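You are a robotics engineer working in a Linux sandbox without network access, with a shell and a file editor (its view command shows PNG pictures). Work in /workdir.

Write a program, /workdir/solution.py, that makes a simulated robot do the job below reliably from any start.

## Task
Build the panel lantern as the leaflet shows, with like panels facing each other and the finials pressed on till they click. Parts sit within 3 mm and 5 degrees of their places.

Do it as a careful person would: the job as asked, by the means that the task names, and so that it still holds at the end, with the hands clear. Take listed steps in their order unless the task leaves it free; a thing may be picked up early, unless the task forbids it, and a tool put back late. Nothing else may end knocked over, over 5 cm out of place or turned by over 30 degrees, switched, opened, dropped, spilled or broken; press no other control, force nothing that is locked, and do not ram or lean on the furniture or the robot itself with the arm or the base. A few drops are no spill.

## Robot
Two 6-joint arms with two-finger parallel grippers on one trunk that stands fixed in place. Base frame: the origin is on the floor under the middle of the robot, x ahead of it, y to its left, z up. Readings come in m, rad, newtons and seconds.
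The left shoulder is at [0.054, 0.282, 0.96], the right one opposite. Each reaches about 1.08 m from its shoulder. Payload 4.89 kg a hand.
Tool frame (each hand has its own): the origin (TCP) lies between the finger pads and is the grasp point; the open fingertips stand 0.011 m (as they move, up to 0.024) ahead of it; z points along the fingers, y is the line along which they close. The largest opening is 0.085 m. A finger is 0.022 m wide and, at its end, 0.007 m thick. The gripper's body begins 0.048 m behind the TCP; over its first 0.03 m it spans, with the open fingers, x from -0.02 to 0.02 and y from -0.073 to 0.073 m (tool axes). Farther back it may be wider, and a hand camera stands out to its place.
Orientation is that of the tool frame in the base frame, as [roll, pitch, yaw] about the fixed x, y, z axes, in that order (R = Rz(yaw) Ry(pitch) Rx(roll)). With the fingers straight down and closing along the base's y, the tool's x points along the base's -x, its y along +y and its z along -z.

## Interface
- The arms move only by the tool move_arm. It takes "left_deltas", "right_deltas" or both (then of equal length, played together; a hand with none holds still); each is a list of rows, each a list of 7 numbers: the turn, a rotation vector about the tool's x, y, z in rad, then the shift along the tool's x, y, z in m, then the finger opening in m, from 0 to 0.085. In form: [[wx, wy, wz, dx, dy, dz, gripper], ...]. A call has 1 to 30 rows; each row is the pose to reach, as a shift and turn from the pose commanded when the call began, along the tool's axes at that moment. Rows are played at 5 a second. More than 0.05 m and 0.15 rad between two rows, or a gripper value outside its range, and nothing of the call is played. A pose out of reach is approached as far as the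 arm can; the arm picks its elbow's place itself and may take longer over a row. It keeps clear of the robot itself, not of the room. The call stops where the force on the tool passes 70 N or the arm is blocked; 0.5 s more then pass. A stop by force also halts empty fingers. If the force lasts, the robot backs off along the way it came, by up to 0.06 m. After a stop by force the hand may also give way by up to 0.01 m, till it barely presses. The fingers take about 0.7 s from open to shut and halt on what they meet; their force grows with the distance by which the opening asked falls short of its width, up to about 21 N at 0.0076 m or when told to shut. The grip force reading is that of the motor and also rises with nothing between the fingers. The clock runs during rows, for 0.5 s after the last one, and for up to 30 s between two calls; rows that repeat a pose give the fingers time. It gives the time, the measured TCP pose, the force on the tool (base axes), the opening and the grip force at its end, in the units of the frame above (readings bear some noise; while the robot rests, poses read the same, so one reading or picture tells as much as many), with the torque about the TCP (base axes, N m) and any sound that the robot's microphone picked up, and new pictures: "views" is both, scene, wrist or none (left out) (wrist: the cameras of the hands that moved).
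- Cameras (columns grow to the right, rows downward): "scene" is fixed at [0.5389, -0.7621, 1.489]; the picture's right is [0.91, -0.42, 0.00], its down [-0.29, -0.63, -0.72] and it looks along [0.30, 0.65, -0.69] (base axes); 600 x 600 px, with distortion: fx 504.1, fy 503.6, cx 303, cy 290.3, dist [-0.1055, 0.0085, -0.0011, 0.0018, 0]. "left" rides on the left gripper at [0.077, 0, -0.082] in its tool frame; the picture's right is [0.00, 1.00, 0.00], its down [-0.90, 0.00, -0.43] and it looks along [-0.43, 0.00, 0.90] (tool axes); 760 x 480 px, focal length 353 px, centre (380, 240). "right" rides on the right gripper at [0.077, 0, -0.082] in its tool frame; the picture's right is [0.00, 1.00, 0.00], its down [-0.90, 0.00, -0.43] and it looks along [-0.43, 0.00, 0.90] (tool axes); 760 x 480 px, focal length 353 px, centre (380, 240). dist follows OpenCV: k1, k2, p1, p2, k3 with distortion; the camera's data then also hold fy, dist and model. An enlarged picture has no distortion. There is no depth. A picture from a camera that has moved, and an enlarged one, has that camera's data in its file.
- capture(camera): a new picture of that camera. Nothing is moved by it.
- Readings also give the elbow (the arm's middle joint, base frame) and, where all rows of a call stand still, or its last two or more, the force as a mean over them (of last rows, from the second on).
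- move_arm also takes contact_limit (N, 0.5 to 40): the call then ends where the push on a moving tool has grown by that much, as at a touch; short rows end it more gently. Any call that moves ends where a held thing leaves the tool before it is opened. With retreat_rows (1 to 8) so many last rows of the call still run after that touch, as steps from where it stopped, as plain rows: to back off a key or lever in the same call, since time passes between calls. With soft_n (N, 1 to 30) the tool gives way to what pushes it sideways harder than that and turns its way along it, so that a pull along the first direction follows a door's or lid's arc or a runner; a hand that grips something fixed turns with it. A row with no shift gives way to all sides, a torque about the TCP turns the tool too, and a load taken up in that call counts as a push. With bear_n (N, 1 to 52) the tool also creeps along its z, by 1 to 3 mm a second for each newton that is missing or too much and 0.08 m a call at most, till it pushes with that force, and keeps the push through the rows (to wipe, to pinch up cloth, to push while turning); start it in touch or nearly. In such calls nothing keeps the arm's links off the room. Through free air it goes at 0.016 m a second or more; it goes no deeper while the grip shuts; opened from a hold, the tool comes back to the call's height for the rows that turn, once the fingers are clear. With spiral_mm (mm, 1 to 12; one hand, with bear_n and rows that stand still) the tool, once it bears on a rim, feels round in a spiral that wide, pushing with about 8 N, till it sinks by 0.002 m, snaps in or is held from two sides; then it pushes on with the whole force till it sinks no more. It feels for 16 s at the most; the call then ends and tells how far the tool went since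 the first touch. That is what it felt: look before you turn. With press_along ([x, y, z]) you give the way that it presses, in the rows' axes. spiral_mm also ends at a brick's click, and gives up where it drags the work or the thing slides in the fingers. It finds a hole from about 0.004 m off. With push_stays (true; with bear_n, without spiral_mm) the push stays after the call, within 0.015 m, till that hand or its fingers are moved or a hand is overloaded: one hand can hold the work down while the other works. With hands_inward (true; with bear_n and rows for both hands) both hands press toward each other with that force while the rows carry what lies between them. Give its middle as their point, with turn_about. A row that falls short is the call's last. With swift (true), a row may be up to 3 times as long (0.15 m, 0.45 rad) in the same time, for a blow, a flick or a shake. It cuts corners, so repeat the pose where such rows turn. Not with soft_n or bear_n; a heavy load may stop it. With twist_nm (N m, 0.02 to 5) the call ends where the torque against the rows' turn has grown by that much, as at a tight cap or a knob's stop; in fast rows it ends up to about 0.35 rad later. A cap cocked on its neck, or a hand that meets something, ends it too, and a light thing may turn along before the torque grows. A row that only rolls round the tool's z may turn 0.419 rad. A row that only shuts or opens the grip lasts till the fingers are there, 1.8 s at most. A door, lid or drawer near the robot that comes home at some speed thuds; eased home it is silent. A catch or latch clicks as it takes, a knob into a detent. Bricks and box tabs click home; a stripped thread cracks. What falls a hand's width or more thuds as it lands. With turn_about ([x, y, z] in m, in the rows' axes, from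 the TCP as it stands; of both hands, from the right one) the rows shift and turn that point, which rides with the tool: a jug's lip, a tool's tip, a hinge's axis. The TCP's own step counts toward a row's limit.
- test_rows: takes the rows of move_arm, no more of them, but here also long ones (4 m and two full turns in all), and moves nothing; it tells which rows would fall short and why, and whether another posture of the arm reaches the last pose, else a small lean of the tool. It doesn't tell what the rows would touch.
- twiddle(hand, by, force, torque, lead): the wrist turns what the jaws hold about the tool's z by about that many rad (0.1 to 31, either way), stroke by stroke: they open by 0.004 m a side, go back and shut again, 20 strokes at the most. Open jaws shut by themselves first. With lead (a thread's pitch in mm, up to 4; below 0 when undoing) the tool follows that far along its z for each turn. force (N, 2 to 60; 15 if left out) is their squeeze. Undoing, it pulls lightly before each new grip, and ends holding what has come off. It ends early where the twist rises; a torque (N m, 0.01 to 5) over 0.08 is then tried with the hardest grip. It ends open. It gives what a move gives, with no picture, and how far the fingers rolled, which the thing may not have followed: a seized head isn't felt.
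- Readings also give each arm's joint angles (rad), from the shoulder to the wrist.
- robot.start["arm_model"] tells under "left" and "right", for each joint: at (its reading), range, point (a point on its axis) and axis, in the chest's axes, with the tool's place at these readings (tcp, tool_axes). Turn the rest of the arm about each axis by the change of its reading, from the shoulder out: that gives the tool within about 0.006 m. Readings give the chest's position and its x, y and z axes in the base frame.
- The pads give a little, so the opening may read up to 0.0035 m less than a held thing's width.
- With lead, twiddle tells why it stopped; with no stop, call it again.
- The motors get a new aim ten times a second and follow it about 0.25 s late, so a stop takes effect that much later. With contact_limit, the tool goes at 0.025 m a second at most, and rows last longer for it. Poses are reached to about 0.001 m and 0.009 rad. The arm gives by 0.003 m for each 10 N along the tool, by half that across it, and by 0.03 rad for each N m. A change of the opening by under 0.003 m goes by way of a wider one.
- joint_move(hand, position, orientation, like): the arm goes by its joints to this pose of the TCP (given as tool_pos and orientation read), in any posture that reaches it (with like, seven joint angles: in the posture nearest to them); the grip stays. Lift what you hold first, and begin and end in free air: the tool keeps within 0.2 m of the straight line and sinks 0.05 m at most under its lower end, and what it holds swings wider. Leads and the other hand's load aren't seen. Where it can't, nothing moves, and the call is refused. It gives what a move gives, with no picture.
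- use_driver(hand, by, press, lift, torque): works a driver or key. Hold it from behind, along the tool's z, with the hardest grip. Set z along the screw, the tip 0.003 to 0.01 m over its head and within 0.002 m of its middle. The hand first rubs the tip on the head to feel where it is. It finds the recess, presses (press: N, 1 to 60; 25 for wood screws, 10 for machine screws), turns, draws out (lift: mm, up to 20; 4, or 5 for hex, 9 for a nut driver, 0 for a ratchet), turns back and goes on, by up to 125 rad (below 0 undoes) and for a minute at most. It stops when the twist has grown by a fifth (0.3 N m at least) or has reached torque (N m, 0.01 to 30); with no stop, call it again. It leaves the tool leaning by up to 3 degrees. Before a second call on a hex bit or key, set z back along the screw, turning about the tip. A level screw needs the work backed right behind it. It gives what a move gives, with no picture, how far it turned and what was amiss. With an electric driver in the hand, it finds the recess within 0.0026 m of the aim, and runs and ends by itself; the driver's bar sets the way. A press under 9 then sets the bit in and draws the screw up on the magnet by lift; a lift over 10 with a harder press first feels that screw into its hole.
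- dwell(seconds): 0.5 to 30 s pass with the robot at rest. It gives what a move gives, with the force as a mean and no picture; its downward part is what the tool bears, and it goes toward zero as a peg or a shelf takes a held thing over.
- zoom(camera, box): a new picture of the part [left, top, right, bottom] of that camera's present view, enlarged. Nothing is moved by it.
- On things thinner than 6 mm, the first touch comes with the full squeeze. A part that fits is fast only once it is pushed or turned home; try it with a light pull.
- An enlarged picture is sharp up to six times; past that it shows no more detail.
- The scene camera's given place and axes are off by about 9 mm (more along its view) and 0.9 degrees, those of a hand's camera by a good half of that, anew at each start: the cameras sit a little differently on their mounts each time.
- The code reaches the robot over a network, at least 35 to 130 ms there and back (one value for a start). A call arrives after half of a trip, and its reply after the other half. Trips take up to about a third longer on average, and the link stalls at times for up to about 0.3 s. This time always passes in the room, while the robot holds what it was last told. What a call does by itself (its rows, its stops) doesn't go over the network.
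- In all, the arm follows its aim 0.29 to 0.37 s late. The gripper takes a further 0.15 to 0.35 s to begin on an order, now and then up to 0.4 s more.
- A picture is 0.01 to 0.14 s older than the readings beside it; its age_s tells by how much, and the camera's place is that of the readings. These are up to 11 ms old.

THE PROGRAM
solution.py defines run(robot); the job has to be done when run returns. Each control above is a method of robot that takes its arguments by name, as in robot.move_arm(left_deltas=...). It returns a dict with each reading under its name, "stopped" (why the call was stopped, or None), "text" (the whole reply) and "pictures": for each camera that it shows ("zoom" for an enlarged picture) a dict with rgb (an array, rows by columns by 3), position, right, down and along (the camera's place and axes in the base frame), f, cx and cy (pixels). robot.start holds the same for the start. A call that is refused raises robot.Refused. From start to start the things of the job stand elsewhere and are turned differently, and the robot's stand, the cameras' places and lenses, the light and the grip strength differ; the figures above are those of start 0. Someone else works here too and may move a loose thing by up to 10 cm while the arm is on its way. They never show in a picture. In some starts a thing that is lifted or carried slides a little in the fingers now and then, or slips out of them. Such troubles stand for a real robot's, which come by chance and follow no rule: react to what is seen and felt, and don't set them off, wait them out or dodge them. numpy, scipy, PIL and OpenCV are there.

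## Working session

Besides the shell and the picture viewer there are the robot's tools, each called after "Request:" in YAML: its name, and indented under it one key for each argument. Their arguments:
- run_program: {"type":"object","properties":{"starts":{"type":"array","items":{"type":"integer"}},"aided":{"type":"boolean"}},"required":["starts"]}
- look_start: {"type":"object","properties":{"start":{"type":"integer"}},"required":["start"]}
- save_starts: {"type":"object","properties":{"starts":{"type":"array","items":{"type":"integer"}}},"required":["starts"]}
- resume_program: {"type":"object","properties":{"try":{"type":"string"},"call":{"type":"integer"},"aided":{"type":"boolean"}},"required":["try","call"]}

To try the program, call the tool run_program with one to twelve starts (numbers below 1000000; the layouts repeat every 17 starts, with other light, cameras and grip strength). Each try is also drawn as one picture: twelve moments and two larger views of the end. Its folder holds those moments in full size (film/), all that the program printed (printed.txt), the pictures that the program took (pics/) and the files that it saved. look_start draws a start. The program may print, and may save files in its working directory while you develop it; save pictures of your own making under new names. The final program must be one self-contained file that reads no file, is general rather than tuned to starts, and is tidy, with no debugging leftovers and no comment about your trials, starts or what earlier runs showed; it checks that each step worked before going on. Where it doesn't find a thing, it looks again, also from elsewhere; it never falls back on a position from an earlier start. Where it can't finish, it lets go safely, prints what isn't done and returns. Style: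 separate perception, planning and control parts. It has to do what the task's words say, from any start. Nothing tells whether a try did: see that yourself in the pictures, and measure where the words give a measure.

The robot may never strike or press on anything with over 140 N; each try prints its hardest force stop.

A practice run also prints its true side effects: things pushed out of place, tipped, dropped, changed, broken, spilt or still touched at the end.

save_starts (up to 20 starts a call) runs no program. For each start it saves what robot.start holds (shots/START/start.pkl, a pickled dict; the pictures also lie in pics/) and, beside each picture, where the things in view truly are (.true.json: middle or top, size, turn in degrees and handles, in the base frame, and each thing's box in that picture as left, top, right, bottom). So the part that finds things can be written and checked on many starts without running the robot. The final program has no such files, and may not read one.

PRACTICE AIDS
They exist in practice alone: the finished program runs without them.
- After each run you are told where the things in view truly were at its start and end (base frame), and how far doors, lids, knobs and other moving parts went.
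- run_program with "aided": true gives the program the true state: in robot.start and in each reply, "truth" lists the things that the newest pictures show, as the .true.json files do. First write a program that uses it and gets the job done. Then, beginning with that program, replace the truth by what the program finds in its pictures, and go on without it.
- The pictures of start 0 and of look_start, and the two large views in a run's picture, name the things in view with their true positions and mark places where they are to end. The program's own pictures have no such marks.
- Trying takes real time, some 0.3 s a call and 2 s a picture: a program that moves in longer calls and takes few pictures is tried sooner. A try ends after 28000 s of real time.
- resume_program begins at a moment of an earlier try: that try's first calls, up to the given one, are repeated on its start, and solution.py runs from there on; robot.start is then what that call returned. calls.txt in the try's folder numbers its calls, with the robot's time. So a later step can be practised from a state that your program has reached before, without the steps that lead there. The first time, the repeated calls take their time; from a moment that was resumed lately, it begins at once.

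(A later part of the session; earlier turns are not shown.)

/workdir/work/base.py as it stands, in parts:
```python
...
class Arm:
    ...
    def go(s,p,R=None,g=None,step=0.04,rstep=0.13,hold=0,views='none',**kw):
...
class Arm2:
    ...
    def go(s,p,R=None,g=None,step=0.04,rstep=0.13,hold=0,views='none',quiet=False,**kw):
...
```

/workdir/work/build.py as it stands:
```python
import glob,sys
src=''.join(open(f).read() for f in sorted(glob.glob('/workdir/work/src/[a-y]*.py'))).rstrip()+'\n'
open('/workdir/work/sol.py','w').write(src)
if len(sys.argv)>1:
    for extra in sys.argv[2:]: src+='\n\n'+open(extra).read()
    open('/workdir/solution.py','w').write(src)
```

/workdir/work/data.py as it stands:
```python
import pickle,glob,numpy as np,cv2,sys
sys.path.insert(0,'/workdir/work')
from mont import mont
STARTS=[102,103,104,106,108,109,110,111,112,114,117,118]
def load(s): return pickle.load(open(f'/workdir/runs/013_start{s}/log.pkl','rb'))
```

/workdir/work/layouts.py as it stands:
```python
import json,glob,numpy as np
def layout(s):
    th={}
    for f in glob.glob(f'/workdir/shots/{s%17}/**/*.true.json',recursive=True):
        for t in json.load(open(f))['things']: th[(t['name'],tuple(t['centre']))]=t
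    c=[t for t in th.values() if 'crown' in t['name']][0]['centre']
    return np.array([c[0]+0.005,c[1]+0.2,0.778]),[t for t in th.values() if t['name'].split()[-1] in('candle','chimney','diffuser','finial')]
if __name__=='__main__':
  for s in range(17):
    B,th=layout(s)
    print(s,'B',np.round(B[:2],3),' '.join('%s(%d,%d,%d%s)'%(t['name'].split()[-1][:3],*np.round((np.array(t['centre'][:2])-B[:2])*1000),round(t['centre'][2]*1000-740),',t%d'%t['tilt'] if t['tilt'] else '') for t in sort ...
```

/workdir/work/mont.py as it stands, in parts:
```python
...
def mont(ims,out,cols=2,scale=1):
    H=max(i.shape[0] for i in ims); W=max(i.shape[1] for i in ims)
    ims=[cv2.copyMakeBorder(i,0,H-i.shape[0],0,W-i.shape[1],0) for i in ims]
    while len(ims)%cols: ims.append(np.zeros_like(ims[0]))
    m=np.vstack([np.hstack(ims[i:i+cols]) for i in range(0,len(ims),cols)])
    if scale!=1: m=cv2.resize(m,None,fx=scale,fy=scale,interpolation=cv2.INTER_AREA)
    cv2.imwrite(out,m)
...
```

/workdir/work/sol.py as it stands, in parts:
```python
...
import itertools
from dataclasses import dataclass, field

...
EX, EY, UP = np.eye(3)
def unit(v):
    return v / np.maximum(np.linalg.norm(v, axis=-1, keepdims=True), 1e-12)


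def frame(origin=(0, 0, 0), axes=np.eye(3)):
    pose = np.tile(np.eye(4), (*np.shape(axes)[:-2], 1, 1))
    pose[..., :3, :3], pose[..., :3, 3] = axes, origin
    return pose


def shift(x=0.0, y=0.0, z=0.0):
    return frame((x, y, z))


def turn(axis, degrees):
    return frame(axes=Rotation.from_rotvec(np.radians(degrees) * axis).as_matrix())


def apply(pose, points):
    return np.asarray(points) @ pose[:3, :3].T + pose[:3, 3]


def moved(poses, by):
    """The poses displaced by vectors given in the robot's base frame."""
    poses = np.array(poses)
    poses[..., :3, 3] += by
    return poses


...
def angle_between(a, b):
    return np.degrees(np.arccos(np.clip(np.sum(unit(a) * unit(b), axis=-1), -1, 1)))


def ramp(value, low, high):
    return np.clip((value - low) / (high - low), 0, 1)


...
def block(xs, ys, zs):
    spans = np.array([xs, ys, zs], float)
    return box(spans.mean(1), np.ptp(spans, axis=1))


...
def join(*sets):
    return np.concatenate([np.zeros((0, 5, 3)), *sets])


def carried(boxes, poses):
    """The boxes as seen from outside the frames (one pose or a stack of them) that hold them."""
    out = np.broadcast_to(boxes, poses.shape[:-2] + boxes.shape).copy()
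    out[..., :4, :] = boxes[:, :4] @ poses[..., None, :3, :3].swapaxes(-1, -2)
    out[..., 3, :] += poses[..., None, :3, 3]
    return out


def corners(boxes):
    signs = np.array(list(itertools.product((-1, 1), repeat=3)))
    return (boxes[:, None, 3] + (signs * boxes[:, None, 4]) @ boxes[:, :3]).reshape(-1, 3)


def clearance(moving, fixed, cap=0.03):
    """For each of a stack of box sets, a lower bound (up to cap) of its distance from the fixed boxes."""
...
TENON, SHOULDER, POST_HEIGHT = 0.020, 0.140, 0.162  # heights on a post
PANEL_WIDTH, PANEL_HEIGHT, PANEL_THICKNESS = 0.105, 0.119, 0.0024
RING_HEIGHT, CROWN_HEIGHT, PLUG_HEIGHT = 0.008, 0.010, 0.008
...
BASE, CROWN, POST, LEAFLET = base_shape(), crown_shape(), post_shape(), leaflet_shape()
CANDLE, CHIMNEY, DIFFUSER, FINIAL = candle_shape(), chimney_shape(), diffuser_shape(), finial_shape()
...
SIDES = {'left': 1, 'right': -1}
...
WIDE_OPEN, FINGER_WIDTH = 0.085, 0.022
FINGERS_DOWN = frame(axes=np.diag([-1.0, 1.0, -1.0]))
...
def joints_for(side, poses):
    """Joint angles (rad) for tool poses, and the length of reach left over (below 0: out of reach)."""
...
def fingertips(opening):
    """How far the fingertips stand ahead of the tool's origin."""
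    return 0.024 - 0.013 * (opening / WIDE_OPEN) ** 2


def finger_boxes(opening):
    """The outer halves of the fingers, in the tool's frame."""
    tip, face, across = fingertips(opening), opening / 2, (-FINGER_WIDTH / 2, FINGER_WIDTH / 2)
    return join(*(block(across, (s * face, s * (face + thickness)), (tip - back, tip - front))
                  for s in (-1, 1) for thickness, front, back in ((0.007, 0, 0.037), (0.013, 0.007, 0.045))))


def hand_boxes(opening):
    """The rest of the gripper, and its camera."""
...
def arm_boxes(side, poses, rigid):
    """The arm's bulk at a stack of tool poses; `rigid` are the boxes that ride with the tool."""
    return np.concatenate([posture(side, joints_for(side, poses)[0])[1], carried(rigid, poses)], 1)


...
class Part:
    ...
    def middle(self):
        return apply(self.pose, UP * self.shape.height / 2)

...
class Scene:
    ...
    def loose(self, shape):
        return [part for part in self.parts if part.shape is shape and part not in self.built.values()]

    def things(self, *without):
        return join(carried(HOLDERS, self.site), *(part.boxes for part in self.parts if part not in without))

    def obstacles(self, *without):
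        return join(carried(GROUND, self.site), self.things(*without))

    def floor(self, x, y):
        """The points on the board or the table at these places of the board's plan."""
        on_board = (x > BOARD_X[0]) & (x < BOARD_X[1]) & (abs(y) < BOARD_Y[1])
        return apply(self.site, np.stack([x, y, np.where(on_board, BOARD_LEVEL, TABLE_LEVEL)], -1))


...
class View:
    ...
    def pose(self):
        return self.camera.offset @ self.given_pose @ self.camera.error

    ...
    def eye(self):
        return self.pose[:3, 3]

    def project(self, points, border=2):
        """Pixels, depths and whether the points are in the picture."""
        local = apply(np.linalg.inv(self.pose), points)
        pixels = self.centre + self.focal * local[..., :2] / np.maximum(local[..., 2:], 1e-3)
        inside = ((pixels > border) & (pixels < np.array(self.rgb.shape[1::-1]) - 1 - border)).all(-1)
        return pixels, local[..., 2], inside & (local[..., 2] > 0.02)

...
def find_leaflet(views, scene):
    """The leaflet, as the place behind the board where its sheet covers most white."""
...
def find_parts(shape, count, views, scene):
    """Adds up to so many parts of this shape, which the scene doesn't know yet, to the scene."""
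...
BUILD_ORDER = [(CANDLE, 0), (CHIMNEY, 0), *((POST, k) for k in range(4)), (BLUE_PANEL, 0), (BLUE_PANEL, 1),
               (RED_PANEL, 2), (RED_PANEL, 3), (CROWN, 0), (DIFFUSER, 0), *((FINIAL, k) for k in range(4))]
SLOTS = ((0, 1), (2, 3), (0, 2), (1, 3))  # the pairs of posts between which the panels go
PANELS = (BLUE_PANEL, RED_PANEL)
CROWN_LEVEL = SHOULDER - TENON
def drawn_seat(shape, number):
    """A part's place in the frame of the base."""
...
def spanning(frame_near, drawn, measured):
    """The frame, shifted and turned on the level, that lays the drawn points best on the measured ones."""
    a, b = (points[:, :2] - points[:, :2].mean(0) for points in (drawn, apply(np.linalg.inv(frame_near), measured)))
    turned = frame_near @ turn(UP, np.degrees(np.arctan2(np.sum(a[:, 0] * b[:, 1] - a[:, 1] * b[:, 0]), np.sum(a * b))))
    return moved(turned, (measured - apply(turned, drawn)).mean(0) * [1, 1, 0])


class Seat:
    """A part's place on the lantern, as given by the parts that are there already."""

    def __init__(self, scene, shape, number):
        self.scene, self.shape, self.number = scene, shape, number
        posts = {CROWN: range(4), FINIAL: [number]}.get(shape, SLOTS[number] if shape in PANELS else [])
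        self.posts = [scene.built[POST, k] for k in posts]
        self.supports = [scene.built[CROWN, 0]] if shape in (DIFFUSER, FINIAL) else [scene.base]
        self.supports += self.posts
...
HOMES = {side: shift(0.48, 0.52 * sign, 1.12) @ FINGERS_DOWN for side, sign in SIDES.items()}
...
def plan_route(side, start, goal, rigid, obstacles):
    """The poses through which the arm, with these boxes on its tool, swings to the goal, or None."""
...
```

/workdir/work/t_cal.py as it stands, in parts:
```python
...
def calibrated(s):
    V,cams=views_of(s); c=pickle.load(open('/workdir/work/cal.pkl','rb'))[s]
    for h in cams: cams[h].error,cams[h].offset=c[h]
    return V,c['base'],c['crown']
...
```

```bash
cd /workdir/work; cp -r src src_v0; python3 - <<'E'
import re
s=open('src/e1_grasps.py').read()
head=s[:s.index('class Seat:')]
new='''class Spot:
    """A plain place where a part may be set down."""

    supports, posts = (), ()

    def __init__(self, shape, home, depth=0.008):
        self.shape, self.home, self.depth, self.hover = shape, home, depth, depth + 0.02

    @property
    def mouth(self):
        """The part's pose when it begins to go in."""
        return moved(self.home, self.depth * UP)

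    @property
    def points(self):
        """The region where the part meets its place, to be looked at."""
        own = corners(self.shape.boxes)
        low, high = own.min(0) - 0.008, own.max(0) + 0.008
        return apply(self.mouth, corners(block((low[0], high[0]), (low[1], high[1]), (0.001, 0.025))))

    def track(self, drop=0.0, lean=0.0):
        """The part's poses on its way in: hovering, entering, engaged and ready to be let go. At the
        end of the arm's reach a panel leans toward the robot, and its posts give way with it."""
        home, mouth = self.home, self.mouth
        axis = EX * np.sign(home[0, 1])
        entering, leaning = mouth @ turn(axis, 2.6 * lean), home @ turn(axis, lean) @ np.linalg.inv(home)
        return np.array([moved(entering, (self.hover - self.depth) * UP), entering,
                         leaning @ moved(mouth, -min(0.03, 0.7 * self.depth) * UP), leaning @ moved(home, drop * UP)])


class Seat(Spot):
    """A part's place on the lantern, as given by the parts that are there already."""

    def __init__(self, scene, shape, number):
        self.scene, self.shape, self.number = scene, shape, number
        self.depth, self.hover = HANDLING[shape].depth, HANDLING[shape].hover
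        posts = {CROWN: range(4), FINIAL: [number]}.get(shape, SLOTS[number] if shape in PANELS else [])
        self.posts = [scene.built[POST, k] for k in posts]
        self.supports = [scene.built[CROWN, 0] if shape in (DIFFUSER, FINIAL) else scene.base, *self.posts]
        self.drawn_posts = np.array([drawn_seat(POST, k)[:3, 3] for k in posts])

    @property
    def tops(self):
        return np.array([apply(post.pose, POST_HEIGHT * UP) for post in self.posts])

    @property
    def home(self):
        """The part's pose when it is in."""
        frame_below = self.supports[0].pose @ np.linalg.inv(drawn_seat(self.supports[0].shape, 0))
        home = frame_below @ drawn_seat(self.shape, self.number)
        return moved(home, (self.tops[0] - home[:3, 3]) * [1, 1, 0]) if self.shape is FINIAL else home

    @property
    def mouth(self):
        """Posts have some play, so it is their pins or the tops of their grooves that count."""
        if len(self.posts) < 2:
            return super().mouth
        meeting = self.tops
        if self.shape in PANELS:
            grooves = [post.pose @ POST.turns @ (0.007, 0, SHOULDER, 1) for post in self.posts]
            meeting = np.array([min(ends[:, :3], key=lambda end: np.linalg.norm(end - meeting.mean(0))) for ends in grooves])
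        below = spanning(self.scene.base.pose, self.drawn_posts, meeting)
        return moved(below @ drawn_seat(self.shape, self.number), self.depth * UP)

    def misfit(self, part):
        """How far the part's middle is from where it belongs, and by how much it is tilted."""
        tilt = angle_between(part.pose[:3, 2], self.home[:3, 2])
        return (np.linalg.norm(part.middle - Part(self.shape, self.home).middle),
                min(tilt, 180 - tilt) if self.shape is CHIMNEY else tilt)


@dataclass
class Handling:
    width: float  # of the part between the pads
    depth: float  # by which it sinks into its place
    hover: float  # height over its place at which it is measured
    grips: np.ndarray  # tool poses in the part's frame
    costs: np.ndarray
    styles: tuple  # how far above its place it may be let go and how it may lean, the gentlest first

    @property
    def opening(self):
        return min(self.width + 0.018, WIDE_OPEN)


def handling(shape, width, depth, hover, tilts, floors, overshoots=(0.009,), spots=(np.eye(4),), styles=((0, 0),)):
    """All grips that lean by one of the tilts, with the pads' lowest corner at one of the floors and
    their tips so far past one of the spots. What comes earlier in each list is preferred."""
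    found = []
    for tilt, roll, *options in itertools.product(tilts, (0, 180), *map(enumerate, (floors, overshoots, spots))):
        ranks, (floor, overshoot, spot) = zip(*options)
        height = floor + overshoot * np.cos(np.radians(tilt)) + FINGER_WIDTH / 2 * np.sin(np.radians(tilt))
        grip = spot @ shift(z=height) @ turn(EY, -tilt) @ FINGERS_DOWN @ turn(UP, roll)
        cost = np.dot(ranks, (0.3, 0.4, 0)) + 12 * abs(spot[0, 3]) + ((tilt - 30) / 55) ** 2
        found.append((grip @ shift(z=overshoot - fingertips(width)), cost))
    grips, costs = map(np.array, zip(*found))
    free = clearance(carried(hand_boxes(width), grips), shape.boxes) > 0.002
    return Handling(width, depth, hover, grips[free], costs[free], styles)


HANDLING = {
    CANDLE: handling(CANDLE, 0.038, RING_HEIGHT, 0.025, range(0, 91, 15), [0.0095]),
    CHIMNEY: handling(CHIMNEY, 0.0508, RING_HEIGHT, 0.055, range(0, 91, 15), [0.035]),
    POST: handling(POST, 0.018, TENON, 0.035, (25, 40, 55, 70, 80, 90), (0.105, 0.075), (0.009, 0.004)),
    CROWN: handling(CROWN, 0.033, POST_HEIGHT - SHOULDER, 0.037, range(0, 61, 15), [-0.004], [0],
                    [shift(y=-0.0586), shift(y=0.0586)]),
    DIFFUSER: handling(DIFFUSER, 0.018, PLUG_HEIGHT, 0.028, range(0, 61, 15), [0.012],
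                       spots=[turn(UP, heading) for heading in range(0, 90, 15)]),
    FINIAL: handling(FINIAL, 0.02, 0.012, 0.025, range(0, 91, 15), [0.003], (0.009, 0.006, 0.003)),
    **{panel: handling(panel, PANEL_THICKNESS, CROWN_LEVEL, 0.15, (0, 15, 30, 45, 55, 65, 71, 76),
                       PANEL_HEIGHT - np.array([0.024, 0.017]), spots=[shift(x) for x in (0, -0.015, -0.028)],
                       styles=((0, 0), (0.012, 0), (0.024, 0), (0.024, 1.5), (0.032, 2.5), (0.06, 3.5)))
       for panel in PANELS}}
LEAST_REACH = 0.004


def withdrawn(poses, share=1.0):
    """The tool poses drawn back and up in the plane of the pads, from where the hand comes to a part."""
    closing = poses[..., :3, 1]
    return moved(poses, 0.06 * share * unit(unit(UP - closing * closing[..., 2:]) - poses[..., :3, 2]))


def reach_cost(slack):
    return np.where(slack > LEAST_REACH, 2 * ramp(slack, 0.06, 0) ** 2, np.inf)


def station_costs(side, shape, shut, obstacles):
    """The cost of each track of tool poses, at whose last pose a part is taken or left."""
    how = HANDLING[shape]
    opened = np.stack([withdrawn(shut[:, -1], share) for share in (0, 0.4, 1)], 1)
    costs = reach_cost(joints_for(side, np.concatenate([shut, opened], 1))[1].min(1))
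    for stations, opening in ((opened, how.opening), (shut, how.width)):
        for fingers, least, ample in ((True, 0.0008, 0.005), (False, 0.003, 0.014)):
            live = np.isfinite(costs)
            stack = stations[live].reshape(-1, 4, 4)
            bulk = carried(finger_boxes(opening), stack) if fingers else arm_boxes(side, stack, hand_boxes(opening))
            gaps = clearance(bulk, obstacles, ample).reshape(-1, stations.shape[1]).min(1)
            costs[live] += np.where(gaps > least, (0.3 if fingers else 0.7) * ramp(gaps, ample, least), np.inf)
    return costs


def best_turns(side, shape, track, turns, grips, obstacles):
    """For each grip, which of a part's equivalent turns suits the arm best on this track, and its cost."""
    tools = track @ turns[:, None] @ grips[:, None, None]
    costs = station_costs(side, shape, tools.reshape(-1, *track.shape), obstacles).reshape(tools.shape[:2])
    costs += 0.05 * abs(joints_for(side, tools[:, :, -1])[0] - joints_for(side, HOMES[side])[0]).sum(-1)
    return turns[costs.argmin(1)], costs.min(1)


def lift_height(part, obstacles):
    """How far a part has to go straight up to be free."""
    heights = np.array([0.02, 0.03, 0.045, 0.06, 0.09, 0.12, 0.15])
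    lifted = carried(part.shape.boxes, moved(np.tile(part.pose, (len(heights), 1, 1)), np.outer(heights, UP)))
    return heights[np.argmax(clearance(lifted, obstacles) > 0.006)]


@dataclass
class Transfer:
    cost: float
    side: str
    part: Part
    grip: np.ndarray  # the tool's pose in the part's frame, after the part's turn at either end
    pick_turn: np.ndarray
    place: Spot = None
    place_turn: np.ndarray = None
    style: tuple = (0, 0)

    @property
    def pick(self):
        return self.part.pose @ self.pick_turn @ self.grip

    @property
    def track(self):
        return self.place.track(*self.style) @ self.place_turn


def plan_picks(part, obstacles):
    """The ways in which the arms can take the part."""
    how, height = HANDLING[part.shape], lift_height(part, obstacles)
    track, picks = np.array([moved(part.pose, share * height * UP) for share in (1, 0.25, 0)]), []
    for side in SIDES:
        turns, costs = best_turns(side, part.shape, track, part.shape.turns, how.grips, obstacles)
        picks += [Transfer(cost, side, part, grip, pick_turn)
                  for cost, grip, pick_turn in zip(costs + how.costs, how.grips, turns) if np.isfinite(cost)]
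    return picks


def plan_transfers(picks, place, obstacles):
    """The picks by which a part can also be taken to this place, the best first."""
    shape, transfers = place.shape, []
    upright = shape.turns[shape.turns[:, 2, 2] > 0]
    for rank, style in enumerate(HANDLING[shape].styles):
        for side in SIDES:
            bound = min((transfer.cost for transfer in transfers), default=np.inf)
            chosen = [pick for pick in picks if pick.side == side and pick.cost + rank < bound + 1]
            if chosen:
                grips = np.array([pick.grip for pick in chosen])
                turns, costs = best_turns(side, shape, place.track(*style), upright, grips, obstacles)
                transfers += [replace(pick, cost=pick.cost + cost + rank, place=place, place_turn=place_turn, style=style)
                              for pick, place_turn, cost in zip(chosen, turns, costs) if np.isfinite(cost)]
    return sorted(transfers, key=lambda transfer: transfer.cost)


def finished_lantern(scene):
    return join(*(carried(shape.boxes, scene.base.pose @ drawn_seat(shape, k)) for shape, k in BUILD_ORDER))


def free_spots(scene, part):
    """Places for the part on the board in front of the base, the most open first."""
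    spots = scene.floor(*np.reshape(np.meshgrid((-0.165, -0.135), np.arange(-0.33, 0.09, 0.03)), (2, -1)))
    poses = moved(np.tile(frame(axes=scene.site[:3, :3]), (len(spots), 1, 1)), spots)
    room = clearance(carried(part.shape.boxes, poses), scene.things(part), 0.04)
    order = np.argsort(0.1 * abs(spots[:, 1]) - room)
    return [Spot(part.shape, poses[k]) for k in order if room[k] > 0.012 and np.linalg.norm(spots[k] - part.middle) > 0.04]


'''
open('src/e1_grasps.py','w').write(head+new)
s=open('src/a_geometry.py').read().replace('import dataclass, field','import dataclass, field, replace')
open('src/a_geometry.py','w').write(s)
E
cat > t_plan.py <<'E'
import sys,time,numpy as np
sys.path.insert(0,'/workdir/work')
import sol as S
from layouts import layout
np.set_printoptions(suppress=True,precision=3,linewidth=200)
LEAF={0:(177,-142,6),1:(207,-100,3),2:(198,73,1),4:(176,-105,-18),6:(198,-30,-19),7:(203,-83,3),8:(191,-85,2),9:(157,-28,-12),10:(191,-78,13),12:(209,9,0),15:(170,21,14),16:(184,8,9)}
def mkscene(s):
    B,th=layout(s); sc=S.Scene(S.frame(B)); site=sc.site; l=LEAF.get(s%17,(190,0,0))
    sc.parts+=[S.Part(S.CROWN,site@S.CROWN_REST),S.Part(S.LEAFLET,site@S.shift(l[0]/1000,l[1]/1000,S.TABLE_LEVEL)@S.turn(S.UP,l[2]))]+[S.Part(S.POST,site@X) for X in S.POST_RESTS]+[S.Part(sh,site@X) for sh,X in zip((S.RED_PANEL,)*2+(S.BLUE_PANEL,)*2,S.PANEL_RESTS)]
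    for t in th:
        sh={'candle':S.CANDLE,'chimney':S.CHIMNEY,'diffuser':S.DIFFUSER,'finial':S.FINIAL}[t['name'].split()[-1]]
        R=S.turn(S.UP,t['yaw'])@S.turn(S.EY,t['tilt']) if t['tilt']>60 else S.turn(S.EY,-t['tilt'])@S.turn(S.UP,t['yaw'])
        sc.parts.append(S.Part(sh,S.frame(t['centre'])@R@S.shift(z=-sh.height/2)))
    return sc
if __name__=='__main__':
  for s in map(int,sys.argv[1:]):
    sc=mkscene(s); t0=time.time(); print(s,end=': ')
    for shape,k in S.BUILD_ORDER:
        seat=S.Seat(sc,shape,k); how=S.HANDLING[shape]; T=[]
        for part in sorted(sc.loose(shape),key=lambda p:p.pose[0,3] if shape is not S.FINIAL else np.linalg.norm(p.middle-seat.home[:3,3])):
            ob=sc.obstacles(part); op=S.plan_picks(part,ob); T=S.plan_transfers(op,seat,ob)
            if T: break
        if T:
            t=T[0]; rigid=S.join(S.hand_boxes(how.width),S.finger_boxes(how.width),S.carried(shape.boxes,np.linalg.inv(t.grip)))
            r=S.plan_route(t.side,S.moved(t.pick,S.lift_height(part,ob)*S.UP),t.track[0]@t.grip,rigid,ob)
            print('%s%d %s%d%s %.1f%s%s|'%(shape.name[:2],k,t.side[0],round(S.angle_between(t.grip[:3,2],-S.UP)),'^' if t.grip[2,0]>0.01 else '',t.cost,' %s'%(t.style,) if t.style[0] else '','' if r else ' NOROUTE'),end='')
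        else: print(shape.name[:3],k,'NOPLAN(%s)|'%','.join({p.side for p in op}),end='')
        part.pose=seat.home; sc.built[shape,k]=part
    print('%.0fs'%(time.time()-t0),flush=True)
E
python3 build.py; export OMP_NUM_THREADS=1; (python3 t_plan.py 0 1 2 3 4 5 6 7 8 > o1.txt 2>&1 &  python3 t_plan.py 9 10 11 12 13 14 15 16 > o2.txt 2>&1; wait); cat o1.txt o2.txt
```

```text
0: ca0 r30 0.8|ch0 r45^ 0.6|po0 l55 1.1|po1 l40 0.5|po2 l25 0.4|po3 l25 0.4|bl0 l65 7.9 (0.06, 3.5)|bl1 l45 3.7|re2 r30 0.8|re3 l30 0.7|cr0 r30 0.5|di0 r30 0.4|fi0 r45 1.1|fi1 r45^ 1.6|fi2 r30 0.7|fi3 r30 0.8|9s
1: ca0 r30 0.7|ch0 r30 0.4|po0 l40 0.5|po1 l25 0.4|po2 l25 0.4|po3 l25 0.4|bl0 l65^ 4.5 (0.012, 0)|bl1 l30 0.9|re2 r30 0.7|re3 l15 0.7|cr0 r30 0.4|di0 r30 0.4|fi0 r30 0.9|fi1 l30 0.8|fi2 r15 0.7|fin 3 NOPLAN()|10s
2: ca0 r30 0.6|ch0 r30 0.7|po0 l40 0.5|po1 l25 0.4|po2 l25 0.4|po3 l25 0.4|bl0 l65^ 4.5 (0.012, 0)|bl1 l30 0.9|re2 r30 0.7|re3 l15 0.7|cr0 r30 0.4|di0 r30 0.4|fi0 r30 0.8|fi1 l30 0.8|fi2 r30 0.7|fi3 r30 0.8|10s
3: ca0 l30 0.6|ch0 r30 0.4|po0 l40 0.5|po1 l25 0.4|po2 l25 0.4|po3 l25 0.4|bl0 l65^ 4.2 (0.012, 0)|bl1 l15 0.8|re2 l30 0.7|re3 l15 0.5|cr0 r30 0.4|di0 r30 0.4|fi0 l30 0.8|fi1 l30 0.8|fi2 r15 0.7|fi3 r30 0.8|12s
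4: ca0 r30 0.6|ch0 r30 0.3|po0 r25 0.5|po1 l40 0.5|po2 l40 0.5|po3 l25 0.4|bl0 r45 4.2|bl1 l30 1.8|re2 r15 0.5|re3 l30 0.8|cr0 r30 0.4|di0 r30 0.3|fi0 r30 0.8|fi1 r30 0.8|fi2 r15 0.7|fi3 r30 0.7|11s
5: ca0 l30 0.6|ch0 r30 0.4|po0 l25 0.4|po1 l25 0.4|po2 l25 0.4|po3 l25 0.4|bl0 l45 3.6|bl1 l15 0.6|re2 l30 0.7|re3 l15 0.4|cr0 r30 0.4|di0 r30 0.4|fi0 l30 0.8|fi1 l30 0.8|fi2 r30 0.9|fi3 r30 0.8|9s
6: ca0 r30 0.7|ch0 r30 0.4|po0 l40 0.5|po1 l25 0.4|po2 l25 0.4|po3 l25 0.4|bl0 l65^ 4.5 (0.012, 0)|bl1 l30 0.9|re2 r30 0.7|re3 l15 0.7|cr0 r30 0.4|di0 r30 0.3|fi0 r30 0.8|fi1 l30 0.8|fi2 r30 0.8|fi3 r30 0.8|11s
7: ca0 l30 0.6|ch0 r30 0.4|po0 l40 0.5|po1 l25 0.4|po2 l25 0.4|po3 l25 0.4|bl0 l65^ 4.5 (0.012, 0)|bl1 l30 0.9|re2 r30 0.7|re3 l15 0.7|cr0 r30 0.4|di0 r30 0.4|fi0 r45^ 1.2|fi1 l30 0.8|fi2 r15 0.8|fi3 l30 0.8|12s
8: ca0 l30 0.6|ch0 l30 0.4|po0 l25 0.4|po1 l25 0.4|po2 l25 0.4|po3 l25 0.4|bl0 l45 3.6|bl1 l15 0.6|re2 l30 0.7|re3 l15 0.4|cr0 r30 0.4|di0 r30 0.4|fi0 l30 0.8|fi1 l45 2.1|fi2 r15 0.7|fin 3 NOPLAN()|10s
9: ca0 l30 0.7|ch0 r30 0.3|po0 r25 0.5|po1 l40 0.5|po2 l40 0.5|po3 l25 0.4|bl0 r45 4.2|bl1 l30 1.8|re2 r15 0.5|re3 l30 0.8|cr0 r30 0.4|di0 r30 0.4|fi0 r30 0.8|fi1 r30 0.8|fi2 r90 3.1|fi3 r30 0.7|11s
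10: ca0 r30 0.6|ch0 l30 0.4|po0 l40 0.5|po1 l25 0.4|po2 l25 0.4|po3 l25 0.4|bl0 l65^ 4.5 (0.012, 0)|bl1 l30 0.9|re2 r30 0.7|re3 l15 0.7|cr0 r30 0.4|di0 r30 0.4|fi0 r30 0.8|fi1 l30 0.8|fi2 r15 0.7|fi3 r30 0.8|11s
11: ca0 l30 0.6|ch0 r30 0.4|po0 l55 1.1|po1 l40 0.5|po2 l25 0.4|po3 l25 0.4|bl0 l65 7.9 (0.06, 3.5)|bl1 l45 3.7|re2 r30 0.8|re3 l30 0.7|cr0 r30 0.5|di0 r30 0.4|fi0 r45 1.1|fi1 l45 1.1|fi2 r30 0.8|fi3 r30 0.8|10s
12: ca0 r30 0.6|ch0 r30 0.4|po0 l40 0.5|po1 l25 0.4|po2 l25 0.4|po3 l25 0.4|bl0 l65^ 4.5 (0.012, 0)|bl1 l30 0.9|re2 r30 0.7|re3 l15 0.7|cr0 r30 0.4|di0 r30 0.4|fi0 r30 0.8|fi1 l30 0.8|fi2 r15 0.7|fi3 r90 3.4|10s
13: ca0 r30 0.6|ch0 r30 0.3|po0 r40 0.6|po1 l40 0.5|po2 l25 0.4|po3 l25 0.4|bl0 r55^ 5.1 (0.012, 0)|bl1 l30 1.1|re2 r15 0.5|re3 l30 0.7|cr0 r30 0.4|di0 r30 0.3|fi0 r30 0.8|fi1 l30 0.9|fi2 r15 0.7|fi3 r30 0.7|10s
14: ca0 r30 0.6|ch0 r30 0.4|po0 l40 0.5|po1 l25 0.4|po2 l25 0.4|po3 l25 0.4|bl0 l65^ 4.2 (0.012, 0)|bl1 l15 0.8|re2 l30 0.7|re3 l15 0.5|cr0 r30 0.4|di0 r30 0.4|fi0 l30 0.8|fi1 r30 2.2|fi2 r45^ 1.4|fi3 r30 0.8|10s
15: ca0 r30 0.7|ch0 r45^ 0.6|po0 l40 0.5|po1 l25 0.4|po2 l25 0.4|po3 l25 0.4|bl0 l65^ 4.2 (0.012, 0)|bl1 l15 0.8|re2 l30 0.7|re3 l15 0.5|cr0 r30 0.4|di0 r30 0.4|fi0 l30 0.8|fi1 l30 0.8|fi2 r15 0.7|fi3 r30 0.8|10s
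16: ca0 l30 0.6|ch0 r30 0.4|po0 l25 0.4|po1 l25 0.4|po2 l25 0.4|po3 l25 0.4|bl0 l45 3.6|bl1 l15 0.6|re2 l30 0.7|re3 l15 0.4|cr0 r30 0.4|di0 r30 0.4|fi0 l30 0.8|fi1 l30 0.8|fi2 l30 0.8|fi3 l30 0.9|11s
```

```bash
cd /workdir/work; cat > t_l1.py <<'E'
from t_cal import *
s=103
V,base,crown=calibrated(s); B,th=layout(s); sc=S.Scene(base); sc.parts+=[S.Part(S.CROWN,crown)]
C=V
L=S.find_leaflet(C[:10],sc); sc.parts.append(L)
ps=S.find_parts(S.FINIAL,4,C,sc)
for p in ps: print(p.middle-B,p.pose[:3,2],len(S.plan_picks(p,sc.obstacles(p))))
print([t for t in th if t['tilt']>60])
print([ (v.tag,v.side) for v in V])
p=max(ps,key=lambda p:p.middle[0])
ims=[panel(v,[p],sc.things(p),300) for v in V if v.view_ok] if 0 else [panel(v,[p],sc.things(p),300) for v in V if v.project(p.middle,20)[2]]
mont(ims[:8],'m.png',4)
print([k for k in load(s)[0][2]])
E
python3 t_l1.py
```

```text
[-0.11  0.05 -0.01] [-0.05 -0.    1.  ] 49
[-0.14  0.07 -0.01] [-0.03 -0.    1.  ] 54
[ 0.15 -0.27 -0.03] [-0.32 -0.95  0.01] 4
[{'name': 'finial', 'centre': [1.019, -0.271, 0.75], 'size': [0.02, 0.02, 0.025], 'yaw': -17.0, 'tilt': 89, 'foot_top_z': [0.738, 0.761], 'box': [0, 405, 15, 422]}]
[('over', 'left'), ('over', 'right'), ('cal', 'right'), ('cal', 'right'), ('cal', 'right'), ('cal', 'right'), ('battery candle', 'right'), ('battery candle', 'right'), ('opal chimney', 'right'), ('opal chimney', 'right'), ('opal diffuser', 'right'), ('opal diffuser', 'right'), ('finial', 'right'), ('finial', 'right'), ('finial', 'right'), ('finial', 'right'), ('cal', 'left'), ('cal', 'left'), ('cal', 'left'), ('cal', 'left'), ('finial', 'left'), ('finial', 'left'), ('finial', 'left'), ('finial', 'left')]
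['position', 'right', 'down', 'along', 'f', 'cx', 'cy', 'age_s', 'rgb']
```

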